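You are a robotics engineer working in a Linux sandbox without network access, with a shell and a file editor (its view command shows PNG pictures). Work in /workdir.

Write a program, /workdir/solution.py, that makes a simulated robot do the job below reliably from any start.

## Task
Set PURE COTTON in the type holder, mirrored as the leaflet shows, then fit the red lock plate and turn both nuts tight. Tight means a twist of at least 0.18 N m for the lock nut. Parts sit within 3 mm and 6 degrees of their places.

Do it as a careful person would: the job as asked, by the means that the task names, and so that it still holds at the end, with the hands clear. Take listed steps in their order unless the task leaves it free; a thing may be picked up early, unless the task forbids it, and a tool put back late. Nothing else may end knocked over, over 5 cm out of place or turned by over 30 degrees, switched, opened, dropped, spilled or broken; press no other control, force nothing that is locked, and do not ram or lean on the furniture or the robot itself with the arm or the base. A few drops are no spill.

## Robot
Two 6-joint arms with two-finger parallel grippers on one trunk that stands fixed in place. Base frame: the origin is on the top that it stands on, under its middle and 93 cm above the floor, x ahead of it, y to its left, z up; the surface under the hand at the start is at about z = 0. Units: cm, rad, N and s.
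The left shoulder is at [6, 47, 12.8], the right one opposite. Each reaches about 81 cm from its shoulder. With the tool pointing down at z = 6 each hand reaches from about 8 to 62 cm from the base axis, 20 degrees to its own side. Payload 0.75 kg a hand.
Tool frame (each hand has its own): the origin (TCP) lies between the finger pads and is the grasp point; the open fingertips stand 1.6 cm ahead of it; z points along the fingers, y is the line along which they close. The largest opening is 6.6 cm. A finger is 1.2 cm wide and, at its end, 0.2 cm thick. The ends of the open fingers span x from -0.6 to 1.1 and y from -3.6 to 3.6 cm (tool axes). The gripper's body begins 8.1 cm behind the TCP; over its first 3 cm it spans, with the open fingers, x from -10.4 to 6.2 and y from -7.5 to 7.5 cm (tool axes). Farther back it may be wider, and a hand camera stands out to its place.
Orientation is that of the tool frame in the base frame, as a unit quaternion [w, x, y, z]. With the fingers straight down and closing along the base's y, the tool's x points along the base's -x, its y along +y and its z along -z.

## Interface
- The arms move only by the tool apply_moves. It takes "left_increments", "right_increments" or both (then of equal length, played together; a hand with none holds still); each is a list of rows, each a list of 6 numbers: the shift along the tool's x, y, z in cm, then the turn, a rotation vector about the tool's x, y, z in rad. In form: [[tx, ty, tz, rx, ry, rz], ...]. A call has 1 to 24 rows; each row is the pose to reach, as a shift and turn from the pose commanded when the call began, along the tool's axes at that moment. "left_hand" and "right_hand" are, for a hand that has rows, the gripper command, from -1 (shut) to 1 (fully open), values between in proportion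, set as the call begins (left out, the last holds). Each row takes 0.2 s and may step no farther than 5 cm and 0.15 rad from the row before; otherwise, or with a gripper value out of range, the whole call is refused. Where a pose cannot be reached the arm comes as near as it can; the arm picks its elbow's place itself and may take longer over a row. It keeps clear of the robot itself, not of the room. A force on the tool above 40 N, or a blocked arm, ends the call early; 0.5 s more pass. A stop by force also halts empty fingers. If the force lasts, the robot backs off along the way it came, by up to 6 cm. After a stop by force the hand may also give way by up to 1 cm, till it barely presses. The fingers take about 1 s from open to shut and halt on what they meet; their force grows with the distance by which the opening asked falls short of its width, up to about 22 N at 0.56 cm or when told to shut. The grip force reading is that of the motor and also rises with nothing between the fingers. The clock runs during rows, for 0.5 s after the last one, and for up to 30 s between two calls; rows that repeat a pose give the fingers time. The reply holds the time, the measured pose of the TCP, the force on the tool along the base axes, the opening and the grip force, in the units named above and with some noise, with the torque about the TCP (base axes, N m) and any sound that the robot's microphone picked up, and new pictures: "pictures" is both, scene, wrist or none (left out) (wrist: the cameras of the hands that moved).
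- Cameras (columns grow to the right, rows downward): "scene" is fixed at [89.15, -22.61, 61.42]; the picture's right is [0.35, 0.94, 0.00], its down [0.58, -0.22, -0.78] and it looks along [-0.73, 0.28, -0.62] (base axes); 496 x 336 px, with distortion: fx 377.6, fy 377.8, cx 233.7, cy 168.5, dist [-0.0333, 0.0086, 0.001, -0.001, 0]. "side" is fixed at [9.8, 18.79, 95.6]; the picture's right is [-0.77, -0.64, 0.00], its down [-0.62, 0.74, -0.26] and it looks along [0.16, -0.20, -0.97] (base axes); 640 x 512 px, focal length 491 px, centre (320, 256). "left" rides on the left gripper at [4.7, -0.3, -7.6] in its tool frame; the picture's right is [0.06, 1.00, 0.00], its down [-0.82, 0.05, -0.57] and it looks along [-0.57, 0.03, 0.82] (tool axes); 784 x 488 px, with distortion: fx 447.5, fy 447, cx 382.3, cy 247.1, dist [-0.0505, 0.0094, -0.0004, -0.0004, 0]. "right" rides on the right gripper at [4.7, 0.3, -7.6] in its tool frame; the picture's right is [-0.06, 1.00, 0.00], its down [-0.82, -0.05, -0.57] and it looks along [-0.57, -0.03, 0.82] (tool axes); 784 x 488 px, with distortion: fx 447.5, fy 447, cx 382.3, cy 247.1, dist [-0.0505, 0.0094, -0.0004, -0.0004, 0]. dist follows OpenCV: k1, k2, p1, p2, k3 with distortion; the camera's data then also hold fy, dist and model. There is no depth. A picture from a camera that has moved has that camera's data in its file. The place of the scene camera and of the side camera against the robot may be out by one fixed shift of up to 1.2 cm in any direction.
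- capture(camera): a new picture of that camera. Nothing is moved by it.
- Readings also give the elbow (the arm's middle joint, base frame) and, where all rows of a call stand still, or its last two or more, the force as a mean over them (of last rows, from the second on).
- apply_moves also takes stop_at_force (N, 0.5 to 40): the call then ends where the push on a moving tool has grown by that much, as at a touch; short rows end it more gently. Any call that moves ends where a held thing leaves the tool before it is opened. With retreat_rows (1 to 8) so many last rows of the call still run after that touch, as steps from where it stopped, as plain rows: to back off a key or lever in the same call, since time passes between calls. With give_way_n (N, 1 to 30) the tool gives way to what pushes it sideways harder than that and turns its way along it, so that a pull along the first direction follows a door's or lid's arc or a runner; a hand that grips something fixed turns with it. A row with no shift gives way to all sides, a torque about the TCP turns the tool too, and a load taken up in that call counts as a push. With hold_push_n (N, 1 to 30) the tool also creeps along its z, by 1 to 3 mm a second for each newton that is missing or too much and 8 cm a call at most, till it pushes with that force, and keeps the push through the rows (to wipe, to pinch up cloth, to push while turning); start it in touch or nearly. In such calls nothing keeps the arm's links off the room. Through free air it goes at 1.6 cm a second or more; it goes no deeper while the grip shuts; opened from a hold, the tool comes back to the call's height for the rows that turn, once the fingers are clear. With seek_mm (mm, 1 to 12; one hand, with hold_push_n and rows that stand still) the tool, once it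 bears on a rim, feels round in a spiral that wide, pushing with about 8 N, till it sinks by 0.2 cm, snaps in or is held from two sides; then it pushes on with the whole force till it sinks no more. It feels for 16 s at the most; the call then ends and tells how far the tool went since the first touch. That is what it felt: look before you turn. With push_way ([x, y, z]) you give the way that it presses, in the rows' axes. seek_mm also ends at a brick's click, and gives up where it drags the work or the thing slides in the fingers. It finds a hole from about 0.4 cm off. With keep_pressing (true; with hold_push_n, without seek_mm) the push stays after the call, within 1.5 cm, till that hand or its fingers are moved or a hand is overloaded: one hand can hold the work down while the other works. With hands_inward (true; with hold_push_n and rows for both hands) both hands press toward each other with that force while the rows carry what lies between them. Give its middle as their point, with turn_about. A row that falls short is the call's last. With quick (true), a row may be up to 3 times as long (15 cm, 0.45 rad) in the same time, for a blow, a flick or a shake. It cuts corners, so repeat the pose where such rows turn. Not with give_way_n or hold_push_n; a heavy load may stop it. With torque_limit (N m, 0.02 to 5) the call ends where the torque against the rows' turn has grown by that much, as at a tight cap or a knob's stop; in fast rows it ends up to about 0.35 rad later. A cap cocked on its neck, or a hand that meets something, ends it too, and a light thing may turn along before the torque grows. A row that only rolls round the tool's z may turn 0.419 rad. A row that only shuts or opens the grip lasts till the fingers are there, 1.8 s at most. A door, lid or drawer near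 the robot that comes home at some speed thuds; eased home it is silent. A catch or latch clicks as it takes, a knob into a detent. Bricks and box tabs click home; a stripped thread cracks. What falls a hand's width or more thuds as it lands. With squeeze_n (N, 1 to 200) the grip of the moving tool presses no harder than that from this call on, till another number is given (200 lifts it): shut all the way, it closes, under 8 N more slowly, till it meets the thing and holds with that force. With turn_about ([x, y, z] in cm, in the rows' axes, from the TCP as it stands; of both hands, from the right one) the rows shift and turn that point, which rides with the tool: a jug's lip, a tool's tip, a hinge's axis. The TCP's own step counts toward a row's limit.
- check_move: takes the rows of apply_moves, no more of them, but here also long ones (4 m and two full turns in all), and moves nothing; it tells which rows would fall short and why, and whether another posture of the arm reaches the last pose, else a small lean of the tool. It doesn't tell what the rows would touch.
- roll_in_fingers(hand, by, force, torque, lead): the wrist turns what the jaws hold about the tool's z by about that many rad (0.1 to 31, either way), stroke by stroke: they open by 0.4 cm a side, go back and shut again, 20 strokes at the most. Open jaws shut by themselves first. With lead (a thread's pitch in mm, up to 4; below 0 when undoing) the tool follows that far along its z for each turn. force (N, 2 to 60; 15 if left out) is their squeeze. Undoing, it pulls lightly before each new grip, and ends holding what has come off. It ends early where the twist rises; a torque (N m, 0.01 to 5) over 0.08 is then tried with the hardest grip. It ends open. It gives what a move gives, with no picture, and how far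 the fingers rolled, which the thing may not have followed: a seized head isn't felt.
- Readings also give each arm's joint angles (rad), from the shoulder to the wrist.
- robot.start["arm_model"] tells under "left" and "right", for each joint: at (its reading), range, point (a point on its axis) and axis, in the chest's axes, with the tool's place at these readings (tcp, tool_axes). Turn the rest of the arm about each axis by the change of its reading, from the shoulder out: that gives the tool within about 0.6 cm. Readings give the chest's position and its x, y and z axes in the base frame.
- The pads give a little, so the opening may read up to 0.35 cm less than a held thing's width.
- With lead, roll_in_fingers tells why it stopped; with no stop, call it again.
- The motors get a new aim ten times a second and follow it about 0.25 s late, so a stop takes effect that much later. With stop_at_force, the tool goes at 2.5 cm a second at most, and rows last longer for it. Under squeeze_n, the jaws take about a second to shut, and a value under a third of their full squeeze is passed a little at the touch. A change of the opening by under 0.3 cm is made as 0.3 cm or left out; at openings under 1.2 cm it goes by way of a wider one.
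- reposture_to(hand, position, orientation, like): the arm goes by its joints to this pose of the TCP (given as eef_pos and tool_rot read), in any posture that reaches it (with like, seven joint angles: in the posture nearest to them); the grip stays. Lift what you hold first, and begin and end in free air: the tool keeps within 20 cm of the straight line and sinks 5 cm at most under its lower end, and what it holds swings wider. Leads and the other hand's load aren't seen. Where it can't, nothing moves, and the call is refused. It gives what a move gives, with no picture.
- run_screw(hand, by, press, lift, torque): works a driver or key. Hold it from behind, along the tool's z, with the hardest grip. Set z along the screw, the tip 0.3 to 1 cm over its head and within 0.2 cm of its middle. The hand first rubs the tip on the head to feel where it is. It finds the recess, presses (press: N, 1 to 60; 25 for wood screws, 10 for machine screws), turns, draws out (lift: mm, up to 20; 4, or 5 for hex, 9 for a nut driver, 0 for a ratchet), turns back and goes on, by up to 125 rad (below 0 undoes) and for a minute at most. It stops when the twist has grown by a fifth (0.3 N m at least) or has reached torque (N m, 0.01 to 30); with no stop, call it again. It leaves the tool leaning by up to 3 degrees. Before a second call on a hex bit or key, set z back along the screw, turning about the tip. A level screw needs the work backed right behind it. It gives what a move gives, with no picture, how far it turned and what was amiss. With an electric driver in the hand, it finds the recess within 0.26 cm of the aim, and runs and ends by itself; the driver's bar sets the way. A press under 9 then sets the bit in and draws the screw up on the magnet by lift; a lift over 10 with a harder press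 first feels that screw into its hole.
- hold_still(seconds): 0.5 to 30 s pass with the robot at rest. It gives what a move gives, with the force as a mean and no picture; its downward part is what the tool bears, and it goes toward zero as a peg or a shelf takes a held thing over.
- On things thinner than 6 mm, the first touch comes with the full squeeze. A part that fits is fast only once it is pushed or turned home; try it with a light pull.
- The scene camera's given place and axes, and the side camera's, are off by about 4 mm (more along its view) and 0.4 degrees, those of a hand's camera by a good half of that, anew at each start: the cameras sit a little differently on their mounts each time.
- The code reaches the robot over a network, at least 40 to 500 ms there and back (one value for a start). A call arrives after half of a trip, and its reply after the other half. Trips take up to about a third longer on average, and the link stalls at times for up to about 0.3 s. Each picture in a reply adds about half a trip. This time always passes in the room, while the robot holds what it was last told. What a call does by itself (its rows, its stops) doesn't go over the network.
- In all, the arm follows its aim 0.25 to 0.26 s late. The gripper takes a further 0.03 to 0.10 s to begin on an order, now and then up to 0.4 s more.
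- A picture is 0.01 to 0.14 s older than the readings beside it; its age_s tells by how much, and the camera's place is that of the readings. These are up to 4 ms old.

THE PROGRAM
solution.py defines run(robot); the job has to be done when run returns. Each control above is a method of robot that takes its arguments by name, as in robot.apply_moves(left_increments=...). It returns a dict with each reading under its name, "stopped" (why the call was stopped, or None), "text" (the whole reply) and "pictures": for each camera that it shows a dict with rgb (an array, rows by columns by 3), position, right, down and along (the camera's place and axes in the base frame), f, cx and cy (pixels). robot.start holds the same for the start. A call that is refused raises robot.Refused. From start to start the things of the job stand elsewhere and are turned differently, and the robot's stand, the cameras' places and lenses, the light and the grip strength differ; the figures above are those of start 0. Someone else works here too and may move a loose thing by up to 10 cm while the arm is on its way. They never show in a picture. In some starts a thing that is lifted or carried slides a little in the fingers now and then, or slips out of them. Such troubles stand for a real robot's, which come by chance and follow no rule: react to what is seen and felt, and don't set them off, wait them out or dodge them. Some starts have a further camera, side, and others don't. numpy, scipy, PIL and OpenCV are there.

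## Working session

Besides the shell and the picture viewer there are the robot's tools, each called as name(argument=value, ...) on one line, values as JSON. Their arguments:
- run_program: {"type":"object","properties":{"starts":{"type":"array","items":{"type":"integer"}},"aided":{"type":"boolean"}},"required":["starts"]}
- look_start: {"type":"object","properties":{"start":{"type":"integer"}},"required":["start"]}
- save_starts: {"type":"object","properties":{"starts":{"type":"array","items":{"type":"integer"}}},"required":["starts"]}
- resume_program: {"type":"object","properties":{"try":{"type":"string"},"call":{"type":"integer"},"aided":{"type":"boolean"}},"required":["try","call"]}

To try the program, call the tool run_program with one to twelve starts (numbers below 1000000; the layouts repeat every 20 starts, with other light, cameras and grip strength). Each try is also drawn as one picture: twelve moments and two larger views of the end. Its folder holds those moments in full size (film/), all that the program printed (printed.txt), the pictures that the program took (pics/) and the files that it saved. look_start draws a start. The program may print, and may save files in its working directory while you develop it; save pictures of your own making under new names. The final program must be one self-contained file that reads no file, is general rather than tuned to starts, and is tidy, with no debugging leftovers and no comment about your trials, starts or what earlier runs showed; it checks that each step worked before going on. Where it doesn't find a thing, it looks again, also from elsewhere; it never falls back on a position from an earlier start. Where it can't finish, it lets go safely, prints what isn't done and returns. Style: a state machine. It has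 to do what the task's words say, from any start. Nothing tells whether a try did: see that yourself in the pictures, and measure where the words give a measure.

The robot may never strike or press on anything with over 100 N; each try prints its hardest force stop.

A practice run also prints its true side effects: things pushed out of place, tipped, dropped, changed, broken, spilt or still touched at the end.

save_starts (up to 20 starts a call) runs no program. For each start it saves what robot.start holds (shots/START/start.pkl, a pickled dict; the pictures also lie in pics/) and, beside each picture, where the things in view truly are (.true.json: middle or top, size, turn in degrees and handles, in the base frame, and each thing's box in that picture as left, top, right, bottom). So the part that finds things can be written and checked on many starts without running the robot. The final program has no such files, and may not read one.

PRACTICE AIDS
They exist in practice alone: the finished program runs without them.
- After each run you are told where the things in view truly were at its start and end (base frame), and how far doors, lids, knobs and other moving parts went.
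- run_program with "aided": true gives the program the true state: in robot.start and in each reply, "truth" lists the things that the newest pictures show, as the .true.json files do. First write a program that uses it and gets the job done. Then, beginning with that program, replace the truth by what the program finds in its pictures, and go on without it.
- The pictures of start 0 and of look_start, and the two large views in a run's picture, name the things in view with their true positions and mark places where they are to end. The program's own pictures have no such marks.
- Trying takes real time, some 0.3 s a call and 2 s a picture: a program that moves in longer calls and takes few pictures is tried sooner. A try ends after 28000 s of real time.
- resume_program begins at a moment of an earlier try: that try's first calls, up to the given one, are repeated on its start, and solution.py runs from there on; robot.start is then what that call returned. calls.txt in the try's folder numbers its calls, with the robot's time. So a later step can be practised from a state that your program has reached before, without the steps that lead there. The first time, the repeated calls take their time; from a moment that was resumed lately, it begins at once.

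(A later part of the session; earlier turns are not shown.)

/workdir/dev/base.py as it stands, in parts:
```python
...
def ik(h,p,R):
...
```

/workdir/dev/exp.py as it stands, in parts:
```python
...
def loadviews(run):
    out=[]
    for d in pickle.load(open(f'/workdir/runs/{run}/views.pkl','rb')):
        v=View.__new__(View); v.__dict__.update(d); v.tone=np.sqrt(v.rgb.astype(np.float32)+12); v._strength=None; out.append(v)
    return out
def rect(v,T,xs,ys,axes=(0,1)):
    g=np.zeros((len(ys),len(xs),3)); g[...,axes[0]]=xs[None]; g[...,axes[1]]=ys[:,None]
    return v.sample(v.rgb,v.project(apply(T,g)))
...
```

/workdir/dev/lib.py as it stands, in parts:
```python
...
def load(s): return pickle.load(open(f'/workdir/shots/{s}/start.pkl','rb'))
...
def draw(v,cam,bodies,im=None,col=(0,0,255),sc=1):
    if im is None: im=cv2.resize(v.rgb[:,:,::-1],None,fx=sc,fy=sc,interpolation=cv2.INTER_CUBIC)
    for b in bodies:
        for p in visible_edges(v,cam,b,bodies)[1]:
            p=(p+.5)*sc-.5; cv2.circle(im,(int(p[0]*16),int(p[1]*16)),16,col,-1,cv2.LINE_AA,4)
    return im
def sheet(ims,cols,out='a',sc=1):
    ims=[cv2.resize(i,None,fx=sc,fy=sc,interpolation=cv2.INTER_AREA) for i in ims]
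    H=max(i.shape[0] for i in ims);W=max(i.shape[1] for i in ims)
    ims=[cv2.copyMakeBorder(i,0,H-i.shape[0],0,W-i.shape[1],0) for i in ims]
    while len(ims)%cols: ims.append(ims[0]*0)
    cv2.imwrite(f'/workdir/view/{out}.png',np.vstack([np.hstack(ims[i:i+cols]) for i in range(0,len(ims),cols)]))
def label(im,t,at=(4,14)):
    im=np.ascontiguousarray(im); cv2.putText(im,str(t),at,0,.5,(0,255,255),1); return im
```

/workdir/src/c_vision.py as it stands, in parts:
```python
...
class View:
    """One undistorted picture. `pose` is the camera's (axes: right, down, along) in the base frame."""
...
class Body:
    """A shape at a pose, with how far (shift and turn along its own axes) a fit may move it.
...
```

```bash
cd /workdir; sed -e 's/ right reach.*score/ sc/' -e 's/True miss.*holder/H/' runs/006_start13/printed.txt | cut -c1-170
```

```text
mount left True
mount right True
cal sc 0.89 H [ 25.55  -2.32 -33.26]
cal sc 0.84 H [ 25.53  -2.36 -32.89]
cal sc 0.90 H [ 25.51  -2.33 -33.16]
cal sc 0.85 H [ 25.48  -2.33 -32.73]
cal sc 0.86 H [ 25.45  -2.36 -32.7 ]
cal sc 0.87 H [ 25.45  -2.41 -32.47]
hover t=29.5 F=[-5.4, -15.0, -2.8] gap=6.6 gf=0.1 lag=[-0.1  -0.13  0.29] err=[-0.1  -0.13  0.28] [ 0.33 -0.41  0.39] 
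stay t=30.3 F=[-3.9, -9.3, -1.0] gap=6.6 gf=0.1 lag=[-0.09 -0.12  0.29] err=[-0.09 -0.12  0.28] [ 0.33 -0.41  0.39] 
stay t=31.0 F=[-3.8, -8.6, -1.2] gap=6.6 gf=0.0 lag=[-0.08 -0.11  0.29] err=[-0.08 -0.11  0.28] [ 0.33 -0.41  0.39] 
stay t=31.8 F=[-3.1, -8.8, 0.0] gap=6.6 gf=0.0 lag=[-0.07 -0.11  0.29] err=[-0.07 -0.11  0.28] [ 0.41 -0.54  0.39] 
stay t=32.5 F=[-1.9, -8.7, -0.7] gap=6.6 gf=0.0 lag=[-0.07 -0.1   0.3 ] err=[-0.07 -0.1   0.29] [ 0.41 -0.55  0.39] 
nudge0 t=33.3 F=[-6.1, -15.4, -2.0] gap=6.6 gf=0.1 lag=[-0.13 -0.05  0.27] err=[-0.06  0.05 -0.02] [-0.11  0.1  -0.08] 
nudge1 t=34.1 F=[-3.9, -13.0, -2.1] gap=6.6 gf=0.1 lag=[-0.14 -0.01  0.23] err=[-0.01  0.03 -0.04] [-0.11  0.1  -0.19] 
nudge2 t=34.8 F=[-1.7, -2.9, 0.4] gap=6.6 gf=0.0 lag=[-0.11  0.02  0.19] err=[ 0.03  0.03 -0.04] [-0.11  0.09 -0.07] 
nudge0 t=35.6 F=[-3.7, -9.6, -2.8] gap=6.6 gf=0.2 lag=[-0.14  0.02  0.14] err=[-0.04  0.01 -0.04] [-0.11  0.09 -0.07] 
nudge1 t=36.4 F=[0.9, 3.6, 2.7] gap=6.6 gf=0.0 lag=[-0.1   0.06  0.11] err=[ 0.05  0.04 -0.03] [0.   0.06 0.03] 
nudge2 t=37.1 F=[1.4, 6.3, 3.8] gap=6.6 gf=0.1 lag=[-0.05  0.11  0.07] err=[ 0.06  0.05 -0.04] [0.   0.05 0.03] 
nudge0 t=37.9 F=[1.5, 3.6, 2.0] gap=6.6 gf=0.1 lag=[ 0.19  0.06 -0.01] err=[ 0.23 -0.05 -0.08] [-0.1  -0.27 -0.08] 
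nudge1 t=38.6 F=[0.4, 0.7, -0.1] gap=6.6 gf=0.2 lag=[ 0.27  0.04 -0.11] err=[ 0.09 -0.02 -0.09] [-0.11  0.09 -0.08] 
nudge2 t=39.4 F=[3.7, 10.3, 2.6] gap=6.6 gf=0.1 lag=[ 0.26 -0.05 -0.33] err=[-0.01 -0.09 -0.22] [-0.22  0.12 -0.19] 
nudge0 t=40.2 F=[-3.2, -9.4, -4.3] gap=6.6 gf=0.0 lag=[ 0.05 -0.27 -0.53] err=[-0.21 -0.22 -0.2 ] [-0.11  0.09  0.17] 
nudge1 t=40.9 F=[-4.8, -13.0, -3.2] gap=6.6 gf=0.0 lag=[-0.03 -0.19 -0.25] err=[-0.08  0.08  0.28] [ 0.44 -0.08  0.3 ] 
nudge2 t=41.7 F=[-1.9, -7.8, -0.1] gap=6.6 gf=0.1 lag=[ 0.01 -0.04  0.29] err=[0.04 0.14 0.54] [ 0.42 -0.54 -0.06] 
nudge0 t=43.0 F=[-2.7, -6.4, -0.1] gap=6.6 gf=0.1 lag=[-0.02  0.16  0.36] err=[-0.03  0.2   0.08] [ 0.11  0.03 -0.07] 
nudge1 t=44.2 F=[1.2, 5.7, 4.7] gap=6.6 gf=0.1 lag=[-0.09  0.24  0.31] err=[-0.08  0.08 -0.05] [-0.11  0.09 -0.07] 
nudge2 t=45.3 F=[2.6, 6.6, 3.5] gap=6.6 gf=0.1 lag=[-0.18  0.18  0.06] err=[-0.08 -0.06 -0.25] [-0.33  0.16  0.06] 
nudge0 t=46.5 F=[1.9, 6.7, 2.6] gap=6.6 gf=0.1 lag=[-0.11  0.09 -0.21] err=[ 0.07 -0.08 -0.26] [-0.32  0.15  0.17] 
nudge1 t=47.6 F=[2.7, 6.2, 1.0] gap=6.6 gf=0.0 lag=[-0.03  0.02 -0.47] err=[ 0.08 -0.06 -0.26] [-0.22  0.13 -0.19] 
nudge2 t=48.8 F=[2.0, 4.1, -1.1] gap=6.6 gf=0.1 lag=[ 0.05 -0.04 -0.72] err=[ 0.08 -0.06 -0.25] [-0.22  0.13 -0.19] 
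nudge0 t=50.0 F=[5.9, 13.5, 0.5] gap=6.6 gf=0.0 lag=[ 0.08  0.03 -0.98] err=[ 0.04  0.07 -0.26] [-0.41 -0.05  0.17] 
nudge1 t=51.1 F=[4.5, 14.5, 0.0] gap=6.6 gf=0.0 lag=[ 0.11  0.09 -1.22] err=[ 0.02  0.06 -0.25] [-0.41 -0.06  0.17] 
nudge2 t=52.3 F=[5.3, 17.2, 0.6] gap=6.6 gf=0.2 lag=[-0.07  0.05 -1.12] err=[-0.17 -0.05  0.1 ] [ 0.13  0.14 -0.08] 
nudge0 t=53.6 F=[4.6, 15.1, -0.9] gap=6.6 gf=0.0 lag=[-0.06  0.06 -1.08] err=[0.   0.01 0.05] [ 0.02  0.17 -0.08] 
nudge1 t=54.8 F=[3.8, 12.3, -0.4] gap=6.6 gf=0.1 lag=[ 0.05 -0.05 -1.05] err=[ 0.11 -0.11  0.02] [-0.08 -0.15 -0.09] 
nudge2 t=56.0 F=[1.6, 5.5, -2.0] gap=6.6 gf=0.1 lag=[ 0.08 -0.08 -1.03] err=[ 0.03 -0.04  0.02] [-0.08 -0.15 -0.2 ] 
down t=56.7 F=[3.7, 10.0, 0.8] gap=6.6 gf=0.0 lag=[ 0.11 -0.01 -0.71] err=[0.06 0.03 0.35] [ 0.14 -0.22 -0.2 ] 
down t=57.5 F=[6.2, 13.8, 1.7] gap=6.6 gf=0.0 lag=[ 0.08 -0.01 -0.66] err=[0.03 0.03 0.4 ] [ 0.24 -0.26 -0.21] 
down t=58.2 F=[3.8, 10.8, 1.4] gap=6.6 gf=0.0 lag=[ 0.11  0.06 -0.37] err=[0.07 0.1  0.69] [ 0.57 -0.36 -0.22] 
down t=59.0 F=[3.3, 10.8, 2.4] gap=6.6 gf=0.1 lag=[ 0.14  0.1  -0.28] err=[0.1  0.14 0.77] [ 0.76 -0.54 -0.23] 
down t=59.8 F=[2.3, 8.8, 4.4] gap=6.6 gf=0.1 lag=[ 0.12  0.12 -0.12] err=[0.08 0.16 0.93] [ 0.98 -0.61 -0.13] 
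down t=60.5 F=[2.8, 7.6, 3.7] gap=6.6 gf=0.1 lag=[ 0.11  0.05 -0.07] err=[0.07 0.09 0.98] [ 0.97 -0.61 -0.14] 
--- letter e type 0 0
over t=65.8 F=[2.0, 1.6, 5.8] gap=4.19 gf=0.0 lag=[0.05 0.15 0.68] err=[0.04 0.14 0.68] [ 0.78 -0.88 -0.1 ] 
0.9599460404612309 [-0.19  0.38  0.08]
at t=67.6 F=[1.5, 1.8, 5.0] gap=4.19 gf=0.0 lag=[0.15 0.19 0.55] err=[ 0.1   0.05 -0.13] [0.08 0.31 0.22] 
at t=68.5 F=[0.2, -0.5, 1.4] gap=4.19 gf=0.0 lag=[0.22 0.19 0.4 ] err=[ 0.07  0.   -0.15] [-0.19 -0.07 -0.43] 
shut t=70.5 F=[1.2, 1.3, 4.2] gap=2.11 gf=23.2 lag=[0.21 0.18 0.39] err=[ 0.06 -0.01 -0.16] [-0.27 -0.15 -0.19] 
up t=71.7 F=[0.2, -1.1, -8.0] gap=2.11 gf=22.9 lag=[-0.03 -0.33 -0.95] 
held 0.9729626729529167 [ 0.01  0.01  0.01 -0.27  0.4  -0.13] [0.02 0.02 0.05 0.01 0.01 0.01]
above t=75.9 F=[1.0, 3.6, 4.4] gap=2.11 gf=23.0 lag=[0.23 0.19 0.69] err=[0.23 0.18 0.68] [ 0.55 -0.67  0.08] 
above sc 0.65 H [ 25.42  -2.4  -32.47]
   rel [ 0.15  0.33  1.95  0.28  0.69 -0.11] 0.96
servo t=77.3 F=[1.2, 3.4, 4.5] gap=2.11 gf=23.1 lag=[0.25 0.11 0.6 ] err=[ 0.01 -0.08 -0.08] [-0.08  0.16 -0.28] 
above sc 0.61 H [ 25.42  -2.41 -32.34]
   rel [ 0.18 -0.07  1.07 -0.22 -0.47 -0.24] 0.93
servo t=78.4 F=[1.5, 5.1, 3.8] gap=2.11 gf=22.5 lag=[0.24 0.09 0.36] err=[-0.01 -0.02 -0.25] [-0.18 -0.24 -0.  ] 
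above sc 0.60 False miss [ 0.12  0.15  0.02  1.45 -0.72 -0.25] holder [ 25.42  -2.41 -32.34]
   rel [ 0.13 -0.03  0.98 -0.26  0.85 -0.28] 0.92
servo t=79.5 F=[1.8, 1.7, 2.9] gap=2.11 gf=22.6 lag=[0.28 0.03 0.11] err=[ 0.04 -0.05 -0.24] [ 0.06  0.31 -0.03] 
above sc 0.58 False miss [ 0.1   0.06  0.    0.98 -0.57 -0.35] holder [ 25.42  -2.41 -32.34]
   rel [ 0.2  -0.03  0.95 -0.13 -0.25  0.1 ] 0.93
down t=80.4 F=[0.7, 4.5, 3.0] gap=2.11 gf=23.4 lag=[0.24 0.09 0.38] err=[0.01 0.01 0.03] [0.31 0.36 0.08] 
down sc 0.56 False miss [ 0.1   0.08  0.01  1.03 -0.61 -0.31] holder [ 25.42  -2.41 -32.34]
   rel [0.13 0.   0.92 0.05 0.09 0.15] 0.93
down t=81.3 F=[1.2, 3.4, 3.9] gap=2.11 gf=23.5 lag=[0.22 0.11 0.63] err=[-0.01  0.03  0.28] [0.31 0.35 0.07] 
down sc 0.59 False miss [ 0.06 -0.07  0.03  0.4  -0.3  -0.29] holder [ 25.42  -2.41 -32.34]
   rel [ 0.11  0.03  0.81  0.26 -0.48  0.35] 0.90
down t=82.2 F=[-0.2, 2.0, 4.1] gap=2.11 gf=23.1 lag=[0.16 0.13 0.64] err=[-0.07  0.05  0.29] [0.31 0.34 0.07] 
down sc 0.55 False miss [ 0.05  0.08  0.07  1.28 -0.29  0.15] holder [ 25.42  -2.41 -32.34]
   rel [0.01 0.03 0.5  0.58 1.23 0.  ] 0.88
down t=83.1 F=[0.0, 2.1, 4.3] gap=2.11 gf=23.2 lag=[0.17 0.14 0.66] err=[-0.06  0.06  0.31] [0.31 0.34 0.16] 
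down sc 0.56 False miss [ 0.1   0.03  0.02  0.92 -0.61 -0.28] holder [ 25.42  -2.41 -32.34]
   rel [0.03 0.01 0.26 0.06 0.32 0.25] 0.75
down t=84.0 F=[1.0, 3.3, 11.9] gap=2.11 gf=22.6 lag=[0.16 0.13 0.85] err=[-0.07  0.05  0.5 ] [0.28 0.23 0.16] 
down sc 0.60 H [ 25.43  -2.42 -32.24]
   rel [ 0.08  0.03  0.15  0.27 -0.92  0.35] 0.76
slide t=84.9 F=[1.3, 0.0, 11.7] gap=2.11 gf=23.2 lag=[ 0.41 -0.01  0.84] 
slide sc 0.56 False miss [ 0.09  0.02  0.    0.71 -0.55 -0.27] holder [ 25.43  -2.42 -32.24]
   rel [ 0.06  0.04  0.16  0.05 -0.64  0.21] 0.76
open t=87.2 F=[1.8, 6.5, 1.4] gap=3.2 gf=0.1 lag=[0.46 0.04 0.86] 
--- letter o type 0 0
over t=92.2 F=[2.4, 2.1, 5.0] gap=4.22 gf=0.0 lag=[0.09 0.41 0.63] err=[0.09 0.41 0.63] [ 0.73 -0.74  0.25] 
0.05209332513898602 [ 0.07 -0.27 -0.  ]
at t=93.9 F=[1.7, 1.8, 4.8] gap=4.22 gf=0.1 lag=[0.06 0.41 0.59] err=[-0.03  0.   -0.03] [ 0.33  0.22 -0.15] 
at t=94.8 F=[2.8, 2.3, 4.2] gap=4.22 gf=0.0 lag=[0.01 0.27 0.52] err=[-0.05 -0.15 -0.07] [-0.08  0.23 -0.06] 
shut t=97.0 F=[-2.3, -1.2, 2.5] gap=0.0 gf=17.9 lag=[-0.    0.23  0.47] err=[-0.06 -0.19 -0.12] [-0.28  0.1  -0.15] 
up t=98.1 F=[0.4, -0.6, -6.1] gap=0.0 gf=18.0 lag=[-0.42 -0.15 -1.33] 
held 0.02928730581390403 [ 0.01  0.    0.01 -0.04  0.22  0.03] [0.21 0.1  0.29 0.03 0.08 0.03]
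above t=101.4 F=[1.7, 4.1, 4.8] gap=0.0 gf=18.2 lag=[0.14 0.04 0.63] err=[0.14 0.04 0.62] [ 0.74 -0.73 -0.35] 
above sc 0.82 H [ 25.43  -2.43 -32.23]
   rel [ 0.24  0.1   1.93  0.77  0.06 -0.1 ] 0.30
servo t=102.7 F=[-2.4, -9.6, 0.2] gap=0.0 gf=18.3 lag=[ 0.14 -0.1   0.32] err=[-0.   -0.14 -0.31] [-0.63  0.04  0.24] 
above sc 0.80 H [ 25.42  -2.43 -32.22]
   rel [ 0.22 -0.15  0.83 -0.51 -0.44  0.24] 0.31
servo t=103.8 F=[-1.9, -5.1, -0.5] gap=0.0 gf=18.7 lag=[-0.02 -0.19 -0.07] err=[-0.16 -0.1  -0.39] [-0.42  0.31  0.13] 
above sc 0.79 H [ 25.42  -2.44 -32.21]
   rel [ 0.06 -0.18  0.81 -0.61 -0.42  0.11] 0.22
servo t=104.9 F=[-1.0, -4.3, -2.5] gap=0.0 gf=18.6 lag=[-0.18 -0.24 -0.44] err=[-0.16 -0.04 -0.36] [-0.74 -0.03  0.11] 
above sc 0.79 H [ 25.42  -2.45 -32.2 ]
   rel [ 0.07 -0.16  0.83 -0.47 -0.52  0.11] 0.25
down t=105.8 F=[-2.0, -3.2, 0.6] gap=0.0 gf=17.8 lag=[-0.12 -0.12 -0.12] err=[-0.1   0.07 -0.05] [-0.53 -0.1   0.13] 
down sc 0.81 H [ 25.42  -2.45 -32.19]
   rel [ 0.04 -0.01  0.85 -0.2   0.07  0.07] 0.23
down t=106.7 F=[0.0, 3.6, 3.0] gap=0.0 gf=17.9 lag=[-0.06  0.03  0.16] err=[-0.04  0.21  0.23] [ 0.01 -0.26  0.13] 
down sc 0.82 H [ 25.42  -2.46 -32.17]
   rel [-0.02  0.22  0.79  0.55 -0.11  0.6 ] 0.17
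down t=107.6 F=[0.7, 2.2, 4.6] gap=0.0 gf=18.2 lag=[-0.03  0.15  0.44] err=[-0.01  0.32  0.51] [ 0.44 -0.41  0.19] 
down sc 0.83 H [ 25.42  -2.46 -32.15]
   rel [-0.09  0.32  0.82  0.78 -1.23  0.36] 0.29
down t=108.5 F=[0.2, 3.8, 5.7] gap=0.0 gf=18.2 lag=[0.01 0.2  0.66] err=[0.03 0.36 0.73] [ 0.68 -0.37  0.21] 
down sc 0.79 H [ 25.42  -2.47 -32.14]
   rel [-0.11  0.36  0.69  0.85 -1.66  0.43] 0.26
down t=109.5 F=[0.1, 3.6, 3.6] gap=0.0 gf=18.1 lag=[0.02 0.18 0.63] err=[0.04 0.33 0.7 ] [ 0.66 -0.38  0.23] 
down sc 0.85 H [ 25.42  -2.47 -32.14]
   rel [-0.08  0.36  0.35  0.88 -1.89  0.2 ] 0.16
slide t=110.4 F=[-0.8, -3.9, 2.3] gap=0.0 gf=18.0 lag=[ 0.29 -0.01  0.51] 
slide sc 0.83 H [ 25.42  -2.48 -32.13]
   rel [-0.08  0.33  0.22  0.74 -2.24  0.15] 0.20
open t=112.5 F=[2.6, 5.3, 1.1] gap=3.2 gf=0.1 lag=[ 0.27 -0.03  0.36] 
--- letter t type 0 0
over t=120.9 F=[0.0, 1.4, 6.5] gap=4.19 gf=0.0 lag=[0.05 0.27 0.59] err=[0.05 0.26 0.59] [ 0.98 -0.75  0.01] 
0.931573593298096 [-0.22  0.26 -0.01]
at t=122.7 F=[1.6, 0.4, 5.2] gap=4.19 gf=0.1 lag=[0.21 0.26 0.5 ] err=[ 0.16 -0.   -0.09] [ 0.03 -0.02 -0.09] 
at t=123.7 F=[1.7, 0.3, 3.8] gap=4.19 gf=0.1 lag=[0.34 0.24 0.39] err=[ 0.14 -0.02 -0.11] [ 0.03 -0.02 -0.09] 
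shut t=125.6 F=[0.7, 0.2, 3.7] gap=2.11 gf=22.6 lag=[0.32 0.22 0.38] err=[ 0.12 -0.04 -0.12] [-0.08  0.01 -0.09] 
up t=126.8 F=[-0.4, 0.3, -9.1] gap=2.11 gf=23.4 lag=[-0.16 -0.35 -0.43] 
held 0.9710081156336777 [-0.01 -0.   -0.04 -0.17  0.56 -0.08] [0.03 0.02 0.05 0.01 0.01 0.01]
above t=133.4 F=[1.6, 2.1, 4.0] gap=2.11 gf=23.1 lag=[0.29 0.18 0.67] err=[0.29 0.18 0.66] [ 0.51 -0.37 -0.11] 
above sc 0.79 H [ 25.42  -2.48 -32.12]
   rel [ 0.27  0.51  1.99  0.52  0.04 -0.08] 0.96
servo t=134.8 F=[0.4, -0.8, 3.6] gap=2.11 gf=22.8 lag=[0.35 0.18 0.58] err=[ 0.07 -0.   -0.09] [ 0.05 -0.01 -0.22] 
above sc 0.76 H [ 25.42  -2.48 -32.1 ]
   rel [ 0.2   0.24  1.11  0.11 -0.08 -0.13] 0.97
servo t=135.9 F=[1.3, 1.1, 1.7] gap=2.11 gf=22.9 lag=[0.36 0.17 0.45] err=[ 0.01 -0.01 -0.13] [ 0.16 -0.15  0.09] 
above sc 0.73 H [ 25.42  -2.49 -32.08]
   rel [ 0.16  0.21  1.08  0.14 -0.1   0.01] 0.97
servo t=137.1 F=[3.5, 6.3, 7.6] gap=2.11 gf=23.0 lag=[0.35 0.17 0.31] err=[-0.01 -0.   -0.14] [-0.08 -0.24  0.15] 
above sc 0.76 H [ 25.42  -2.49 -32.07]
   rel [ 0.13  0.19  1.07  0.21 -0.17  0.1 ] 0.97
down t=137.9 F=[3.9, 9.8, 10.4] gap=2.11 gf=22.8 lag=[0.35 0.16 0.6 ] err=[-0.01 -0.02  0.15] [ 0.06 -0.17  0.17] 
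down sc 0.76 H [ 25.42  -2.49 -32.05]
   rel [ 0.14  0.19  1.06  0.28 -0.12  0.03] 0.97
down t=138.9 F=[3.2, 7.9, 12.9] gap=2.11 gf=22.8 lag=[0.34 0.17 0.88] err=[-0.02 -0.01  0.43] [ 0.02 -0.28  0.18] 
down sc 0.74 H [ 25.42  -2.5  -32.04]
   rel [ 0.13  0.19  1.04  0.47 -0.12 -0.03] 0.98
down t=139.8 F=[2.9, 6.1, 14.6] gap=2.11 gf=23.0 lag=[0.34 0.21 1.17] err=[-0.02  0.02  0.72] [ 0.27 -0.23  0.2 ] 
down sc 0.76 H [ 25.42  -2.5  -32.03]
   rel [ 0.1   0.23  1.02  0.8   0.43 -0.21] 0.98
down t=140.7 F=[1.7, 5.2, 18.5] gap=2.11 gf=22.9 lag=[0.34 0.21 1.44] err=[-0.02  0.02  0.99] [ 0.35 -0.39  0.21] 
down sc 0.74 H [ 25.42  -2.5  -32.01]
   rel [ 0.11  0.23  1.01  1.12  0.78 -0.38] 0.97
down t=141.7 F=[1.4, 0.9, 18.0] gap=2.15 gf=22.9 lag=[0.35 0.26 1.72] err=[-0.01  0.06  1.27] [ 0.68 -0.49  0.22] 
down sc 0.76 H [ 25.42  -2.5  -32.01]
   rel [ 0.1   0.31  1.01  1.6   0.79 -0.4 ] 0.96
BLOCKED
side t=142.6 F=[1.7, 1.4, 19.2] gap=2.15 gf=22.6 lag=[0.4  0.38 1.68] 
side sc 0.76 H [ 25.42  -2.51 -32.  ]
   rel [ 0.06  0.36  1.    1.75  0.81 -0.33] 0.97
side t=143.5 F=[2.8, 6.1, 18.5] gap=2.15 gf=23.3 lag=[0.43 0.46 1.65] 
side sc 0.76 H [ 25.42  -2.51 -31.98]
   rel [ 0.05  0.37  1.    2.    0.79 -0.5 ] 0.97
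side t=144.4 F=[2.1, 4.3, 17.9] gap=2.15 gf=23.4 lag=[0.46 0.53 1.64] 
side sc 0.77 H [ 25.42  -2.51 -31.97]
   rel [ 0.05  0.37  1.    2.1   0.82 -0.54] 0.96
down t=145.3 F=[3.2, 4.6, 19.3] gap=2.15 gf=23.7 lag=[0.47 0.55 1.97] 
down sc 0.78 H [ 25.43  -2.52 -31.96]
   rel [ 0.03  0.38  0.98  2.29  0.9  -0.55] 0.96
slide t=146.2 F=[3.2, 1.8, 18.8] gap=2.15 gf=22.7 lag=[0.72 0.41 1.95] 
slide sc 0.75 H [ 25.43  -2.52 -31.95]
   rel [ 0.04  0.39  0.99  2.42  0.89 -0.75] 0.97
open t=148.6 F=[2.9, 4.3, 2.3] gap=3.23 gf=0.3 lag=[0.71 0.42 1.93] 
--- letter u type 0 0
over t=156.7 F=[1.8, 2.4, 6.2] gap=4.22 gf=0.1 lag=[0.08 0.2  0.64] err=[0.08 0.19 0.63] [ 0.84 -0.86 -0.04] 
0.8587041169583852 [-0.34  0.27 -0.02]
at t=158.4 F=[2.5, 0.1, 4.6] gap=4.22 gf=0.0 lag=[0.27 0.15 0.59] err=[ 0.19 -0.05 -0.04] [ 0.13  0.19 -0.25] 
at t=159.4 F=[-0.1, -0.1, 2.4] gap=4.22 gf=0.0 lag=[0.3  0.14 0.44] err=[ 0.03  0.   -0.15] [-0.09  0.25  0.1 ] 
shut t=161.3 F=[-2.5, -3.4, 2.4] gap=2.15 gf=23.4 lag=[0.24 0.12 0.39] err=[-0.03 -0.02 -0.2 ] [-0.35  0.2   0.1 ] 
up t=162.5 F=[-2.1, -0.1, -7.9] gap=2.15 gf=22.7 lag=[-0.37 -0.36 -1.27] 
held 0.9307613442472833 [ 0.03 -0.01 -0.03 -0.19  0.72  0.12] [0.02 0.02 0.04 0.01 0.01 0.01]
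above t=168.9 F=[2.4, 2.3, 3.5] gap=2.15 gf=23.2 lag=[0.29 0.15 0.76] err=[0.28 0.15 0.76] [ 0.71 -0.43  0.01] 
above sc 0.83 H [ 25.43  -2.52 -31.88]
   rel [0.33 0.11 2.07 0.78 0.01 0.06] 0.93
servo t=170.2 F=[2.2, 3.6, 3.1] gap=2.15 gf=22.9 lag=[0.28 0.12 0.69] err=[-0.   -0.03 -0.08] [-0.07 -0.06 -0.08] 
above sc 0.81 H [ 25.43  -2.53 -31.83]
   rel [ 0.13 -0.17  1.1  -0.1  -0.23 -0.13] 0.77
servo t=171.4 F=[0.3, -1.9, 2.6] gap=2.15 gf=23.0 lag=[0.22 0.11 0.55] err=[-0.06 -0.01 -0.14] [-0.32 -0.12 -0.13] 
above sc 0.78 H [ 25.43  -2.54 -31.78]
   rel [ 0.13 -0.19  1.08 -0.1  -0.05 -0.21] 0.74
servo t=172.5 F=[-0.8, -3.9, 0.7] gap=2.15 gf=22.6 lag=[0.16 0.11 0.4 ] err=[-0.05 -0.   -0.15] [-0.11  0.01 -0.21] 
above sc 0.78 H [ 25.43  -2.55 -31.73]
   rel [ 0.09 -0.2   1.06 -0.14 -0.06 -0.24] 0.73
down t=173.4 F=[2.5, 6.3, 4.6] gap=2.15 gf=23.1 lag=[0.19 0.17 0.56] err=[-0.02  0.05  0.01] [ 0.32 -0.13  0.2 ] 
down sc 0.76 H [ 25.42  -2.55 -31.69]
   rel [ 0.11 -0.12  0.9   0.28  0.02 -0.04] 0.71
down t=174.3 F=[1.6, 4.5, 4.9] gap=2.15 gf=23.0 lag=[0.2  0.2  0.77] err=[-0.01  0.07  0.22] [ 0.53 -0.21  0.23] 
down sc 0.79 H [ 25.42  -2.55 -31.68]
   rel [ 0.08 -0.05  0.81  0.55  0.41 -0.  ] 0.72
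down t=175.2 F=[2.3, 3.7, 4.7] gap=2.15 gf=22.7 lag=[0.19 0.22 0.86] err=[-0.02  0.08  0.31] [ 0.53 -0.21  0.24] 
down sc 0.79 H [ 25.42  -2.56 -31.66]
   rel [ 0.04 -0.05  0.65  0.61  0.44  0.02] 0.69
down t=176.1 F=[-0.7, -3.8, 3.1] gap=2.15 gf=23.3 lag=[0.2  0.24 0.74] err=[-0.01  0.1   0.19] [ 0.53 -0.22  0.25] 
down sc 0.78 H [ 25.42  -2.56 -31.63]
   rel [ 0.03 -0.05  0.21  0.46  0.4   0.02] 0.58
down t=177.1 F=[2.4, 4.9, 11.5] gap=2.15 gf=22.8 lag=[0.2  0.24 1.04] err=[-0.01  0.09  0.49] [ 0.52 -0.22  0.28] 
down sc 0.76 H [ 25.42  -2.57 -31.61]
   rel [ 0.02 -0.04  0.22  0.47  0.42  0.01] 0.58
slide t=178.0 F=[1.3, -1.4, 11.8] gap=2.15 gf=23.0 lag=[0.46 0.09 1.04] 
slide sc 0.77 H [ 25.42  -2.57 -31.58]
   rel [ 0.   -0.04  0.23  0.4   0.44  0.04] 0.58
open t=180.4 F=[2.4, 6.0, 1.5] gap=3.2 gf=0.1 lag=[0.48 0.16 1.06] 
```

```bash
cd /workdir/dev; cat > t10.py <<'EOF'
from exp import *
V=loadviews('006_start13')
print([(i,v.tag) for i,v in enumerate(V)])
ims=[]
for i,v in enumerate(V):
    if v.tag in('over','held','after','slide','open') or (v.tag=='above' and V[i+1].tag=='down'):
        im=np.ascontiguousarray(v.rgb[:,:,::-1])
        if hasattr(v,'held'):
            k=[TYPES['E'],TYPES['O'],TYPES['T'],TYPES['U']][sum(u.tag=='over' for u in V[:i+1])-1]
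            im=draw(v,v.pose,[Body(k.shape,v.held,held=True)],im)
        ims.append(label(im[:330,150:630],f'{i} {v.tag}'))
sheet(ims,6,'a',.65)
EOF
python3 t10.py
```

```text
[(0, 'cal'), (1, 'cal'), (2, 'cal'), (3, 'cal'), (4, 'cal'), (5, 'cal'), (6, 'over'), (7, 'held'), (8, 'above'), (9, 'above'), (10, 'above'), (11, 'above'), (12, 'down'), (13, 'down'), (14, 'down'), (15, 'down'), (16, 'down'), (17, 'slide'), (18, 'open'), (19, 'after'), (20, 'over'), (21, 'held'), (22, 'above'), (23, 'above'), (24, 'above'), (25, 'above'), (26, 'down'), (27, 'down'), (28, 'down'), (29, 'down'), (30, 'down'), (31, 'slide'), (32, 'open'), (33, 'after'), (34, 'over'), (35, 'held'), (36, 'above'), (37, 'above'), (38, 'above'), (39, 'above'), (40, 'down'), (41, 'down'), (42, 'down'), (43, 'down'), (44, 'down'), (45, 'side'), (46, 'side'), (47, 'side'), (48, 'down'), (49, 'slide'), (50, 'open'), (51, 'after'), (52, 'over'), (53, 'held'), (54, 'above'), (55, 'above'), (56, 'above'), (57, 'above'), (58, 'down'), (59, 'down'), (60, 'down'), (61, 'down'), (62, 'down'), (63, 'slide'), (64, 'open'), (65, 'after')]
```

View /workdir/view/a.png

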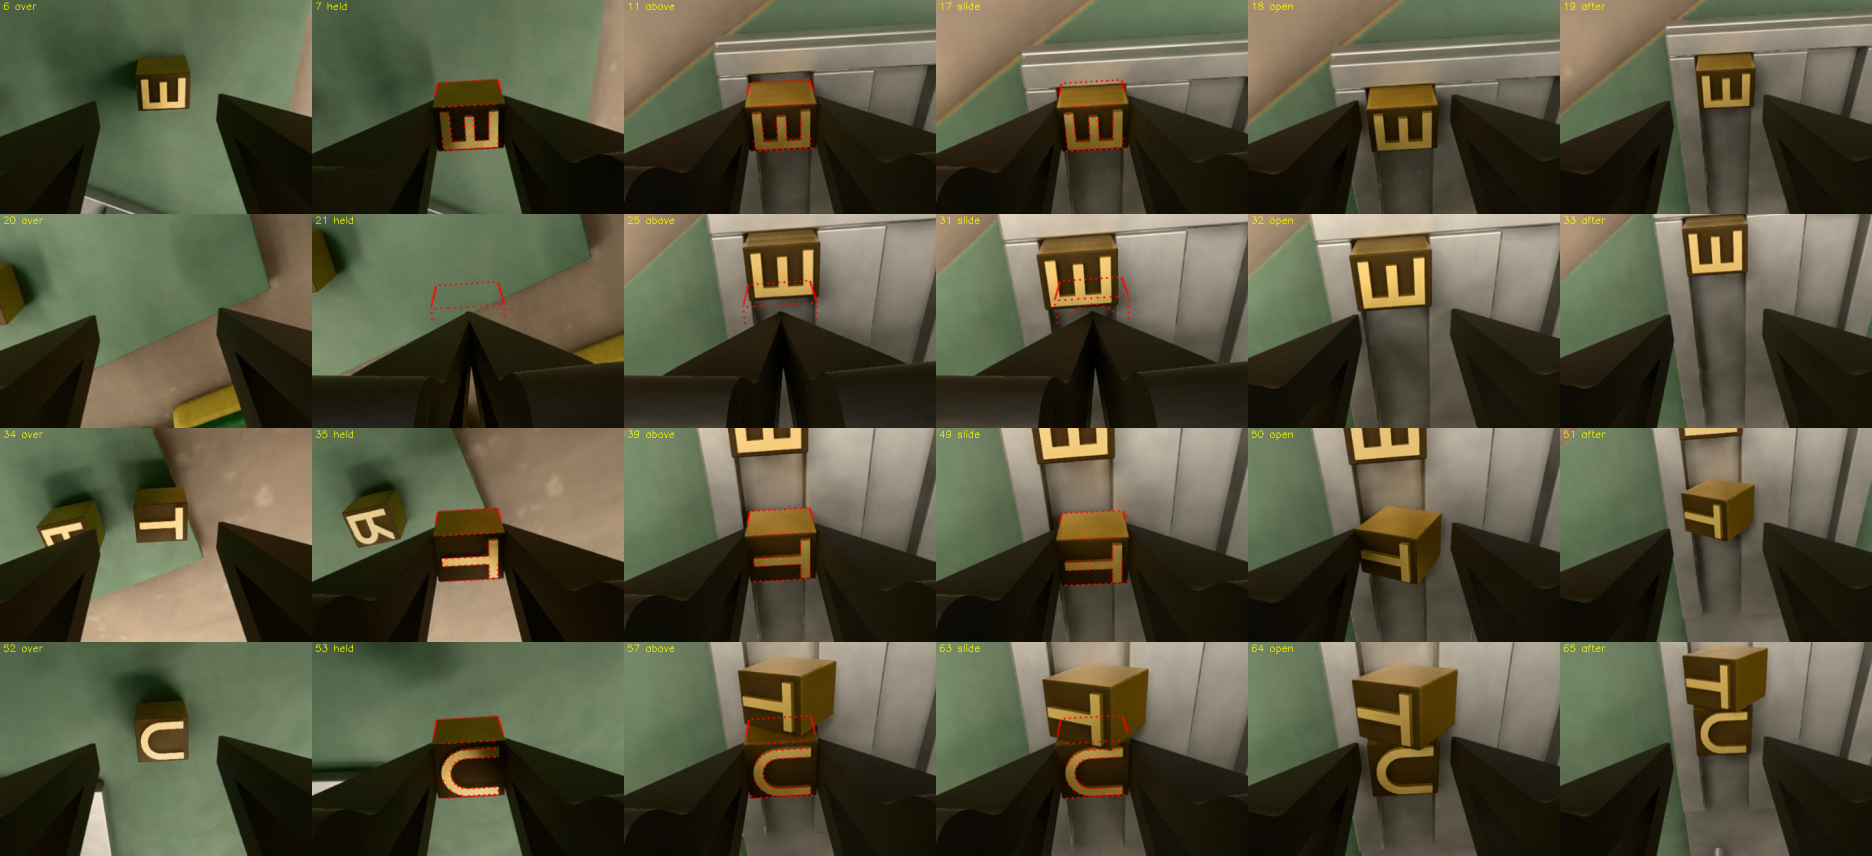

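```bash
cd /workdir/dev; cat > t11.py <<'EOF'
from exp import *
import base
np.set_printoptions(precision=1,suppress=True,linewidth=200)
L=pickle.load(open('/workdir/runs/004_start1/log.pkl','rb'))
n=0; q0=None
for tag,c,r in L:
    if tag.startswith('step'):
        n+=1
        if n>120: break
        qc=base.ik('right',*c['right'])[0][[0,1,3,4,5,6]]; q=np.array(r['right_joint angles'])[[0,1,3,4,5,6]]
        if q0 is None: q0=qc
        if n%2: print(tag,'cmd',(qc-q0)*1000,'q',(q-q0)*1000,'lag',(np.array(r['right_eef_pos'])-c['right'][0])*10,r['right_contact_force'])
C=pickle.load(open('/workdir/runs/006_start13/calls.pkl','rb'))
print(C[20][3]['text'])
EOF
python3 t11.py
```

```text
step0 cmd [0. 0. 0. 0. 0. 0.] q [-2.7  1.2 -9.6  1.   3.3  3.7] lag [ 1.8 -0.3  3.2] [5.4, 7.4, 4.0]
step0 cmd [ 8.  0. -0.  0.  0.  0.] q [  4.3   4.2 -15.6   1.    5.3  -0.3] lag [2.1 0.2 2.4] [5.3, 6.3, 4.8]
step0 cmd [16.  0.  0.  0.  0.  0.] q [13.3  1.2  2.4 -1.  -5.7 -1.3] lag [ 1.6 -0.6 -1.1] [7.9, 11.4, 4.9]
step0 cmd [ 8.  0. -0.  0.  0.  0.] q [11.3  3.2 -2.6 -1.  -1.7 -1.3] lag [-1.   1.2 -0.6] [-1.6, -2.6, -0.4]
step0 cmd [0. 0. 0. 0. 0. 0.] q [ 2.3  4.2 -6.6 -1.   0.3 -3.3] lag [-0.6  1.4 -0.8] [-6.6, -9.8, -3.0]
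step0 cmd [-8.  0. -0.  0.  0.  0.] q [-4.7  6.2 -8.6 -1.   0.3 -3.3] lag [-1.2  1.4 -0.9] [-8.2, -12.5, -3.4]
step0 cmd [-16.   0.  -0.   0.   0.  -0.] q [-14.7   6.2  -8.6  -1.    0.3  -3.3] lag [-0.4  1.2 -0.9] [0.2, -0.1, 1.2]
step0 cmd [-24.   0.  -0.   0.   0.   0.] q [-21.7   8.2  -9.6  -1.    1.3  -3.3] lag [-0.3  1.4 -0.7] [-4.3, -6.6, -1.5]
step0 cmd [-16.   0.  -0.   0.   0.  -0.] q [-20.7   4.2  -4.6  -1.   -1.7  -1.3] lag [ 2.2 -0.4 -1.1] [4.7, 6.1, 2.2]
step0 cmd [-8.  0. -0.  0.  0.  0.] q [-9.7  4.2 -2.6 -1.  -1.7 -1.3] lag [ 1.6 -0.1 -1. ] [8.1, 11.1, 4.3]
step1 cmd [-4.  4.  0.  0. -0. -0.] q [-4.7  6.2  2.4 -1.  -5.7 -1.3] lag [ 0.8  0.1 -1. ] [-6.6, -11.5, -3.9]
step1 cmd [-4. 12.  0.  0.  0.  0.] q [ -4.7  13.2 -18.6  -1.   10.3  -0.3] lag [0.8 0.1 4.7] [4.4, 6.9, 4.9]
step1 cmd [-4. 20. -0.  0.  0.  0.] q [ -4.7  17.2 -13.6  -1.    7.3  -0.3] lag [0.8 0.4 6.3] [-3.6, -4.9, 1.7]
step1 cmd [-4. 12.  0.  0.  0.  0.] q [ -4.7  17.2 -13.6  -1.    8.3  -1.3] lag [0.5 0.  2.1] [5.3, 8.2, 4.7]
step1 cmd [-4.  4.  0.  0. -0. -0.] q [ -4.7  22.2 -27.6  -1.   17.3  -0.3] lag [ 0.4 -0.1 -1.3] [-12.6, -18.2, -5.2]
step1 cmd [-4. -4.  0.  0. -0. -0.] q [ -4.7  18.2 -13.6  -1.    5.3  -0.3] lag [ 0.4  0.4 -7.8] [-1.9, -2.5, -2.6]
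step1 cmd [ -4. -12.   0.   0.  -0.  -0.] q [ -4.7  18.2 -27.6   1.   17.3  -0.3] lag [ 0.4 -0.1 -8.2] [7.2, 11.0, 2.4]
step1 cmd [ -4. -20.  -0.   0.   0.   0.] q [ -4.7  17.2 -16.6   1.    5.3  -0.3] lag [  0.1   0.7 -15.2] [0.2, 1.6, -4.7]
step1 cmd [ -4. -12.   0.   0.  -0.  -0.] q [ -4.7  18.2 -34.6   1.   19.3  -0.3] lag [ 0.6  0.8 -5.8] [4.0, 5.5, 1.3]
step1 cmd [-4. -4.  0.  0. -0. -0.] q [-4.7 11.2 -6.6  1.  -3.7 -1.3] lag [ 0.5  0.9 -6.7] [10.4, 17.5, 3.7]
step3 cmd [-4.  0.  4.  0.  0.  0.] q [ -4.7  13.2 -16.6   1.    8.3  -1.3] lag [ 0.4  0.6 -1.2] [8.6, 10.6, 3.3]
step3 cmd [-4.  0. 12.  0.  0.  0.] q [-4.7 11.2  4.4  1.  -1.7 -1.3] lag [ 0.6  0.7 -4.3] [-6.8, -10.2, -3.6]
step3 cmd [-4.  0. 20.  0.  0.  0.] q [-4.7 11.2  5.4  1.   1.3 -1.3] lag [ 0.9  1.2 -1.4] [-0.3, 0.1, -0.5]
step3 cmd [-4.  0. 12.  0.  0.  0.] q [ -4.7  15.2 -13.6   1.   15.3  -1.3] lag [ 0.2  0.3 -0.8] [-12.1, -18.2, -5.4]
step3 cmd [-4.  0.  4.  0.  0.  0.] q [ -4.7  20.2 -32.6   1.   22.3  -0.3] lag [0.7 0.4 0. ] [-12.5, -19.0, -5.5]
step3 cmd [-4.  0. -4.  0.  0.  0.] q [ -4.7  20.2 -44.6   1.   24.3  -0.3] lag [0.6 0.8 1.6] [1.4, 2.5, 3.2]
step3 cmd [ -4.   0. -12.   0.   0.   0.] q [ -4.7  17.2 -30.6   1.    8.3  -1.3] lag [ 0.6  0.5 -3.9] [7.2, 9.2, 3.3]
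step3 cmd [ -4.   0. -20.   0.   0.  -0.] q [ -4.7  20.2 -39.6   1.   12.3  -1.3] lag [ 0.1 -0.1 -5.7] [-7.9, -12.6, -3.8]
step3 cmd [ -4.   0. -12.   0.   0.   0.] q [ -4.7  22.2 -43.6   1.   15.3  -1.3] lag [ 0.8  0.8 -2.7] [-10.8, -16.4, -5.4]
step3 cmd [-4.  0. -4.  0.  0.  0.] q [ -4.7  15.2 -23.6   1.    7.3  -1.3] lag [ 0.9  1.1 -2.5] [6.2, 10.4, 3.2]
step4 cmd [-4.  0. -0.  4.  0.  0.] q [-4.7 15.2 -9.6  3.   1.3 -1.3] lag [ 0.7  0.3 -4.8] [-2.9, -3.2, -0.9]
step4 cmd [-4.  0. -0. 12.  0.  0.] q [ -4.7  15.2 -13.6   6.    3.3  -1.3] lag [ 1.8 -0.1 -4.7] [-7.8, -11.9, -4.4]
step4 cmd [-4.  0. -0. 20.  0. -0.] q [ -4.7  18.2 -25.6  17.   14.3  -0.3] lag [ 1.1  0.  -2.3] [-11.1, -16.8, -6.2]
step4 cmd [-4.  0. -0. 12.  0.  0.] q [ -4.7  17.2 -22.6  12.   12.3  -1.3] lag [ 0.8  0.5 -1.9] [2.9, 3.6, 2.5]
step4 cmd [-4.  0. -0.  4.  0.  0.] q [ -4.7  15.2 -13.6   5.    5.3  -1.3] lag [ 0.3  0.8 -3.8] [0.3, -1.6, -0.6]
step4 cmd [-4.  0. -0. -4.  0.  0.] q [-4.7 13.2 -8.6 -1.   1.3 -1.3] lag [-0.1  0.5 -3.9] [8.7, 14.1, 5.4]
step4 cmd [ -4.   0.  -0. -12.   0.   0.] q [ -4.7  13.2 -11.6  -8.    3.3  -3.3] lag [-0.3  0.9 -3.8] [3.1, 5.0, 1.2]
step4 cmd [ -4.   0.  -0. -20.   0.   0.] q [ -4.7  13.2 -11.6 -20.    3.3  -3.3] lag [ 0.5  0.5 -3.9] [1.8, 2.8, 1.3]
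step4 cmd [ -4.   0.  -0. -12.   0.   0.] q [ -4.7  13.2 -11.6 -18.    3.3  -3.3] lag [ 1.5 -0.1 -4. ] [2.9, 4.9, 1.1]
step4 cmd [-4.  0. -0. -4.  0.  0.] q [ -4.7  17.2 -32.6  -9.   19.3  -1.3] lag [1.3 0.  0. ] [-0.7, -1.4, 1.5]
step5 cmd [-4.  0. -0.  0.  4.  0.] q [ -4.7  17.2 -29.6  -1.   17.3  -1.3] lag [ 1.   1.1 -0.5] [2.4, 5.0, 1.6]
step5 cmd [-4.  0. -0.  0. 12.  0.] q [ -4.7  18.2 -27.6  -1.   24.3  -1.3] lag [ 0.8  0.7 -1.8] [-9.8, -14.4, -4.6]
step5 cmd [-4.  0. -0.  0. 20.  0.] q [ -4.7  17.2 -20.6  -1.   28.3  -1.3] lag [ 0.7  0.9 -3.4] [-9.4, -14.1, -4.6]
step5 cmd [-4.  0. -0.  0. 12.  0.] q [ -4.7  13.2 -15.6  -1.   19.3  -1.3] lag [ 0.4  0.4 -2.8] [9.1, 12.3, 4.0]
step5 cmd [-4.  0. -0.  0.  4.  0.] q [ -4.7  15.2 -20.6  -1.   14.3  -1.3] lag [ 0.4  0.5 -2.4] [3.7, 5.3, 1.7]
step5 cmd [-4.  0. -0.  0. -4.  0.] q [ -4.7  15.2 -20.6  -1.    7.3  -1.3] lag [ 0.4  0.  -2.1] [8.0, 13.4, 5.2]
step5 cmd [ -4.   0.  -0.   0. -12.   0.] q [ -4.7  15.2 -20.6  -1.   -1.7  -1.3] lag [ 0.6  0.6 -1.9] [8.4, 12.6, 4.2]
step5 cmd [ -4.   0.  -0.   0. -20.   0.] q [ -2.7  20.2 -32.6  -1.    1.3  -1.3] lag [ 0.2  0.1 -1. ] [-11.4, -16.7, -4.9]
step5 cmd [ -4.   0.  -0.   0. -12.   0.] q [ -2.7  15.2 -22.6  -1.   -3.7  -1.3] lag [ 0.7  1.  -1.8] [8.3, 11.9, 4.7]
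step5 cmd [-4.  0. -0.  0. -4.  0.] q [ -2.7  18.2 -22.6  -1.    7.3  -1.3] lag [ 0.3  0.4 -3.2] [-11.1, -16.0, -5.9]
step6 cmd [-4.  0. -0.  0.  0.  4.] q [ -2.7  17.2 -20.6  -1.    5.3  -1.3] lag [ 0.7  1.1 -3. ] [-3.1, -5.1, -2.1]
step6 cmd [-4.  0. -0.  0.  0. 12.] q [ -2.7  17.2 -22.6  -1.    7.3  10.7] lag [ 0.7  1.1 -2.8] [-4.8, -6.6, -2.4]
step6 cmd [-4.  0. -0.  0.  0. 20.] q [ -2.7  17.2 -22.6  -1.    7.3  17.7] lag [ 0.7  1.4 -2.5] [-4.5, -7.0, -2.1]
step6 cmd [-4.  0. -0.  0.  0. 12.] q [ -2.7  20.2 -29.6  -1.   14.3  13.7] lag [ 0.8  0.8 -2.2] [-11.2, -17.8, -5.3]
step6 cmd [-4.  0. -0.  0.  0.  4.] q [ -2.7  18.2 -29.6  -2.   14.3  13.7] lag [ 0.8  0.9 -1.8] [-6.9, -11.8, -3.9]
step6 cmd [-4.  0. -0.  0.  0. -4.] q [ -2.7  20.2 -29.6  -1.   17.3   1.7] lag [-0.1  0.4 -2.1] [-10.6, -15.9, -5.3]
step6 cmd [ -4.   0.  -0.   0.   0. -12.] q [ -4.7  18.2 -27.6   1.   15.3  -8.3] lag [-0.2  0.4 -1.7] [-0.5, 1.1, 0.9]
step6 cmd [ -4.   0.  -0.   0.   0. -20.] q [ -4.7  13.2  -6.6   1.   -1.7 -19.3] lag [ 0.5  0.7 -5.3] [9.9, 16.2, 4.7]
step6 cmd [ -4.   0.  -0.   0.   0. -12.] q [ -4.7  18.2 -29.6   1.   15.3 -12.3] lag [ 0.4  0.5 -1.2] [1.7, 2.2, 2.4]
step6 cmd [-4.  0. -0.  0.  0. -4.] q [ -4.7  17.2 -27.6   1.   14.3  -7.3] lag [ 0.4  0.4 -1.5] [5.7, 9.2, 4.4]
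time: 34.1
left_eef_pos: [23.9, 30.24, 20.03]
left_tool_rot: [-0.003, 0.001, 1.0, -0.001]
left_contact_force: [2.0, -1.8, 0.1]
left_wrist_torque: [0.08, 0.0, 0.01]
left_finger_gap: 6.6
left_grip_force: 0.0
left_joint angles: [0.749, -0.37, 0.0, 2.039, 0.005, 1.477, 0.747]
left_elbow: [2.1, 50.6, 42.91]
right_eef_pos: [22.7, -0.6, 8.6]
right_tool_rot: [0.012, 0.29, 0.957, -0.005]
right_contact_force: [-3.9, -13.0, -2.1]
right_wrist_torque: [0.26, -0.13, 0.01]
right_finger_gap: 6.6
right_grip_force: 0.1
right_joint angles: [1.236, 0.532, 0.0, 1.278, -0.024, 1.342, 1.827]
right_elbow: [12.71, -27.81, 35.6]
right joints allow a turn about the tool's z of: [1.222, -4.887]
chest position: [0.0, -0.01, 12.79]
chest axes: [[1.0, 0.0, 0.0], [0.0, 1.0, 0.0], [0.0, 0.0, 1.0]]
```

```bash
cd /workdir/dev
cat > t12.py <<'EOF'
from exp import *
ims=[]
for s in range(20):
    v=View(load(s)['pictures']['side'])
    xs=np.arange(42,-48,-.2); ys=np.arange(72,0,-.2)
    im=np.ascontiguousarray(rect(v,np.eye(4),xs,ys,(1,0))[:,:,::-1])
    for x in range(10,71,10): cv2.line(im,(0,int((72-x)*5)),(8,int((72-x)*5)),(0,255,255)); label(im,x,(8,int((72-x)*5)+4))
    for y in range(-40,41,10): cv2.line(im,(int((42-y)*5),350),(int((42-y)*5),360),(0,255,255)); label(im,y,(int((42-y)*5)-8,348))
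    ims.append(label(im,s,(200,14)))
sheet(ims,4,'a')
EOF
python3 t12.py
```

```text
(no output)
```

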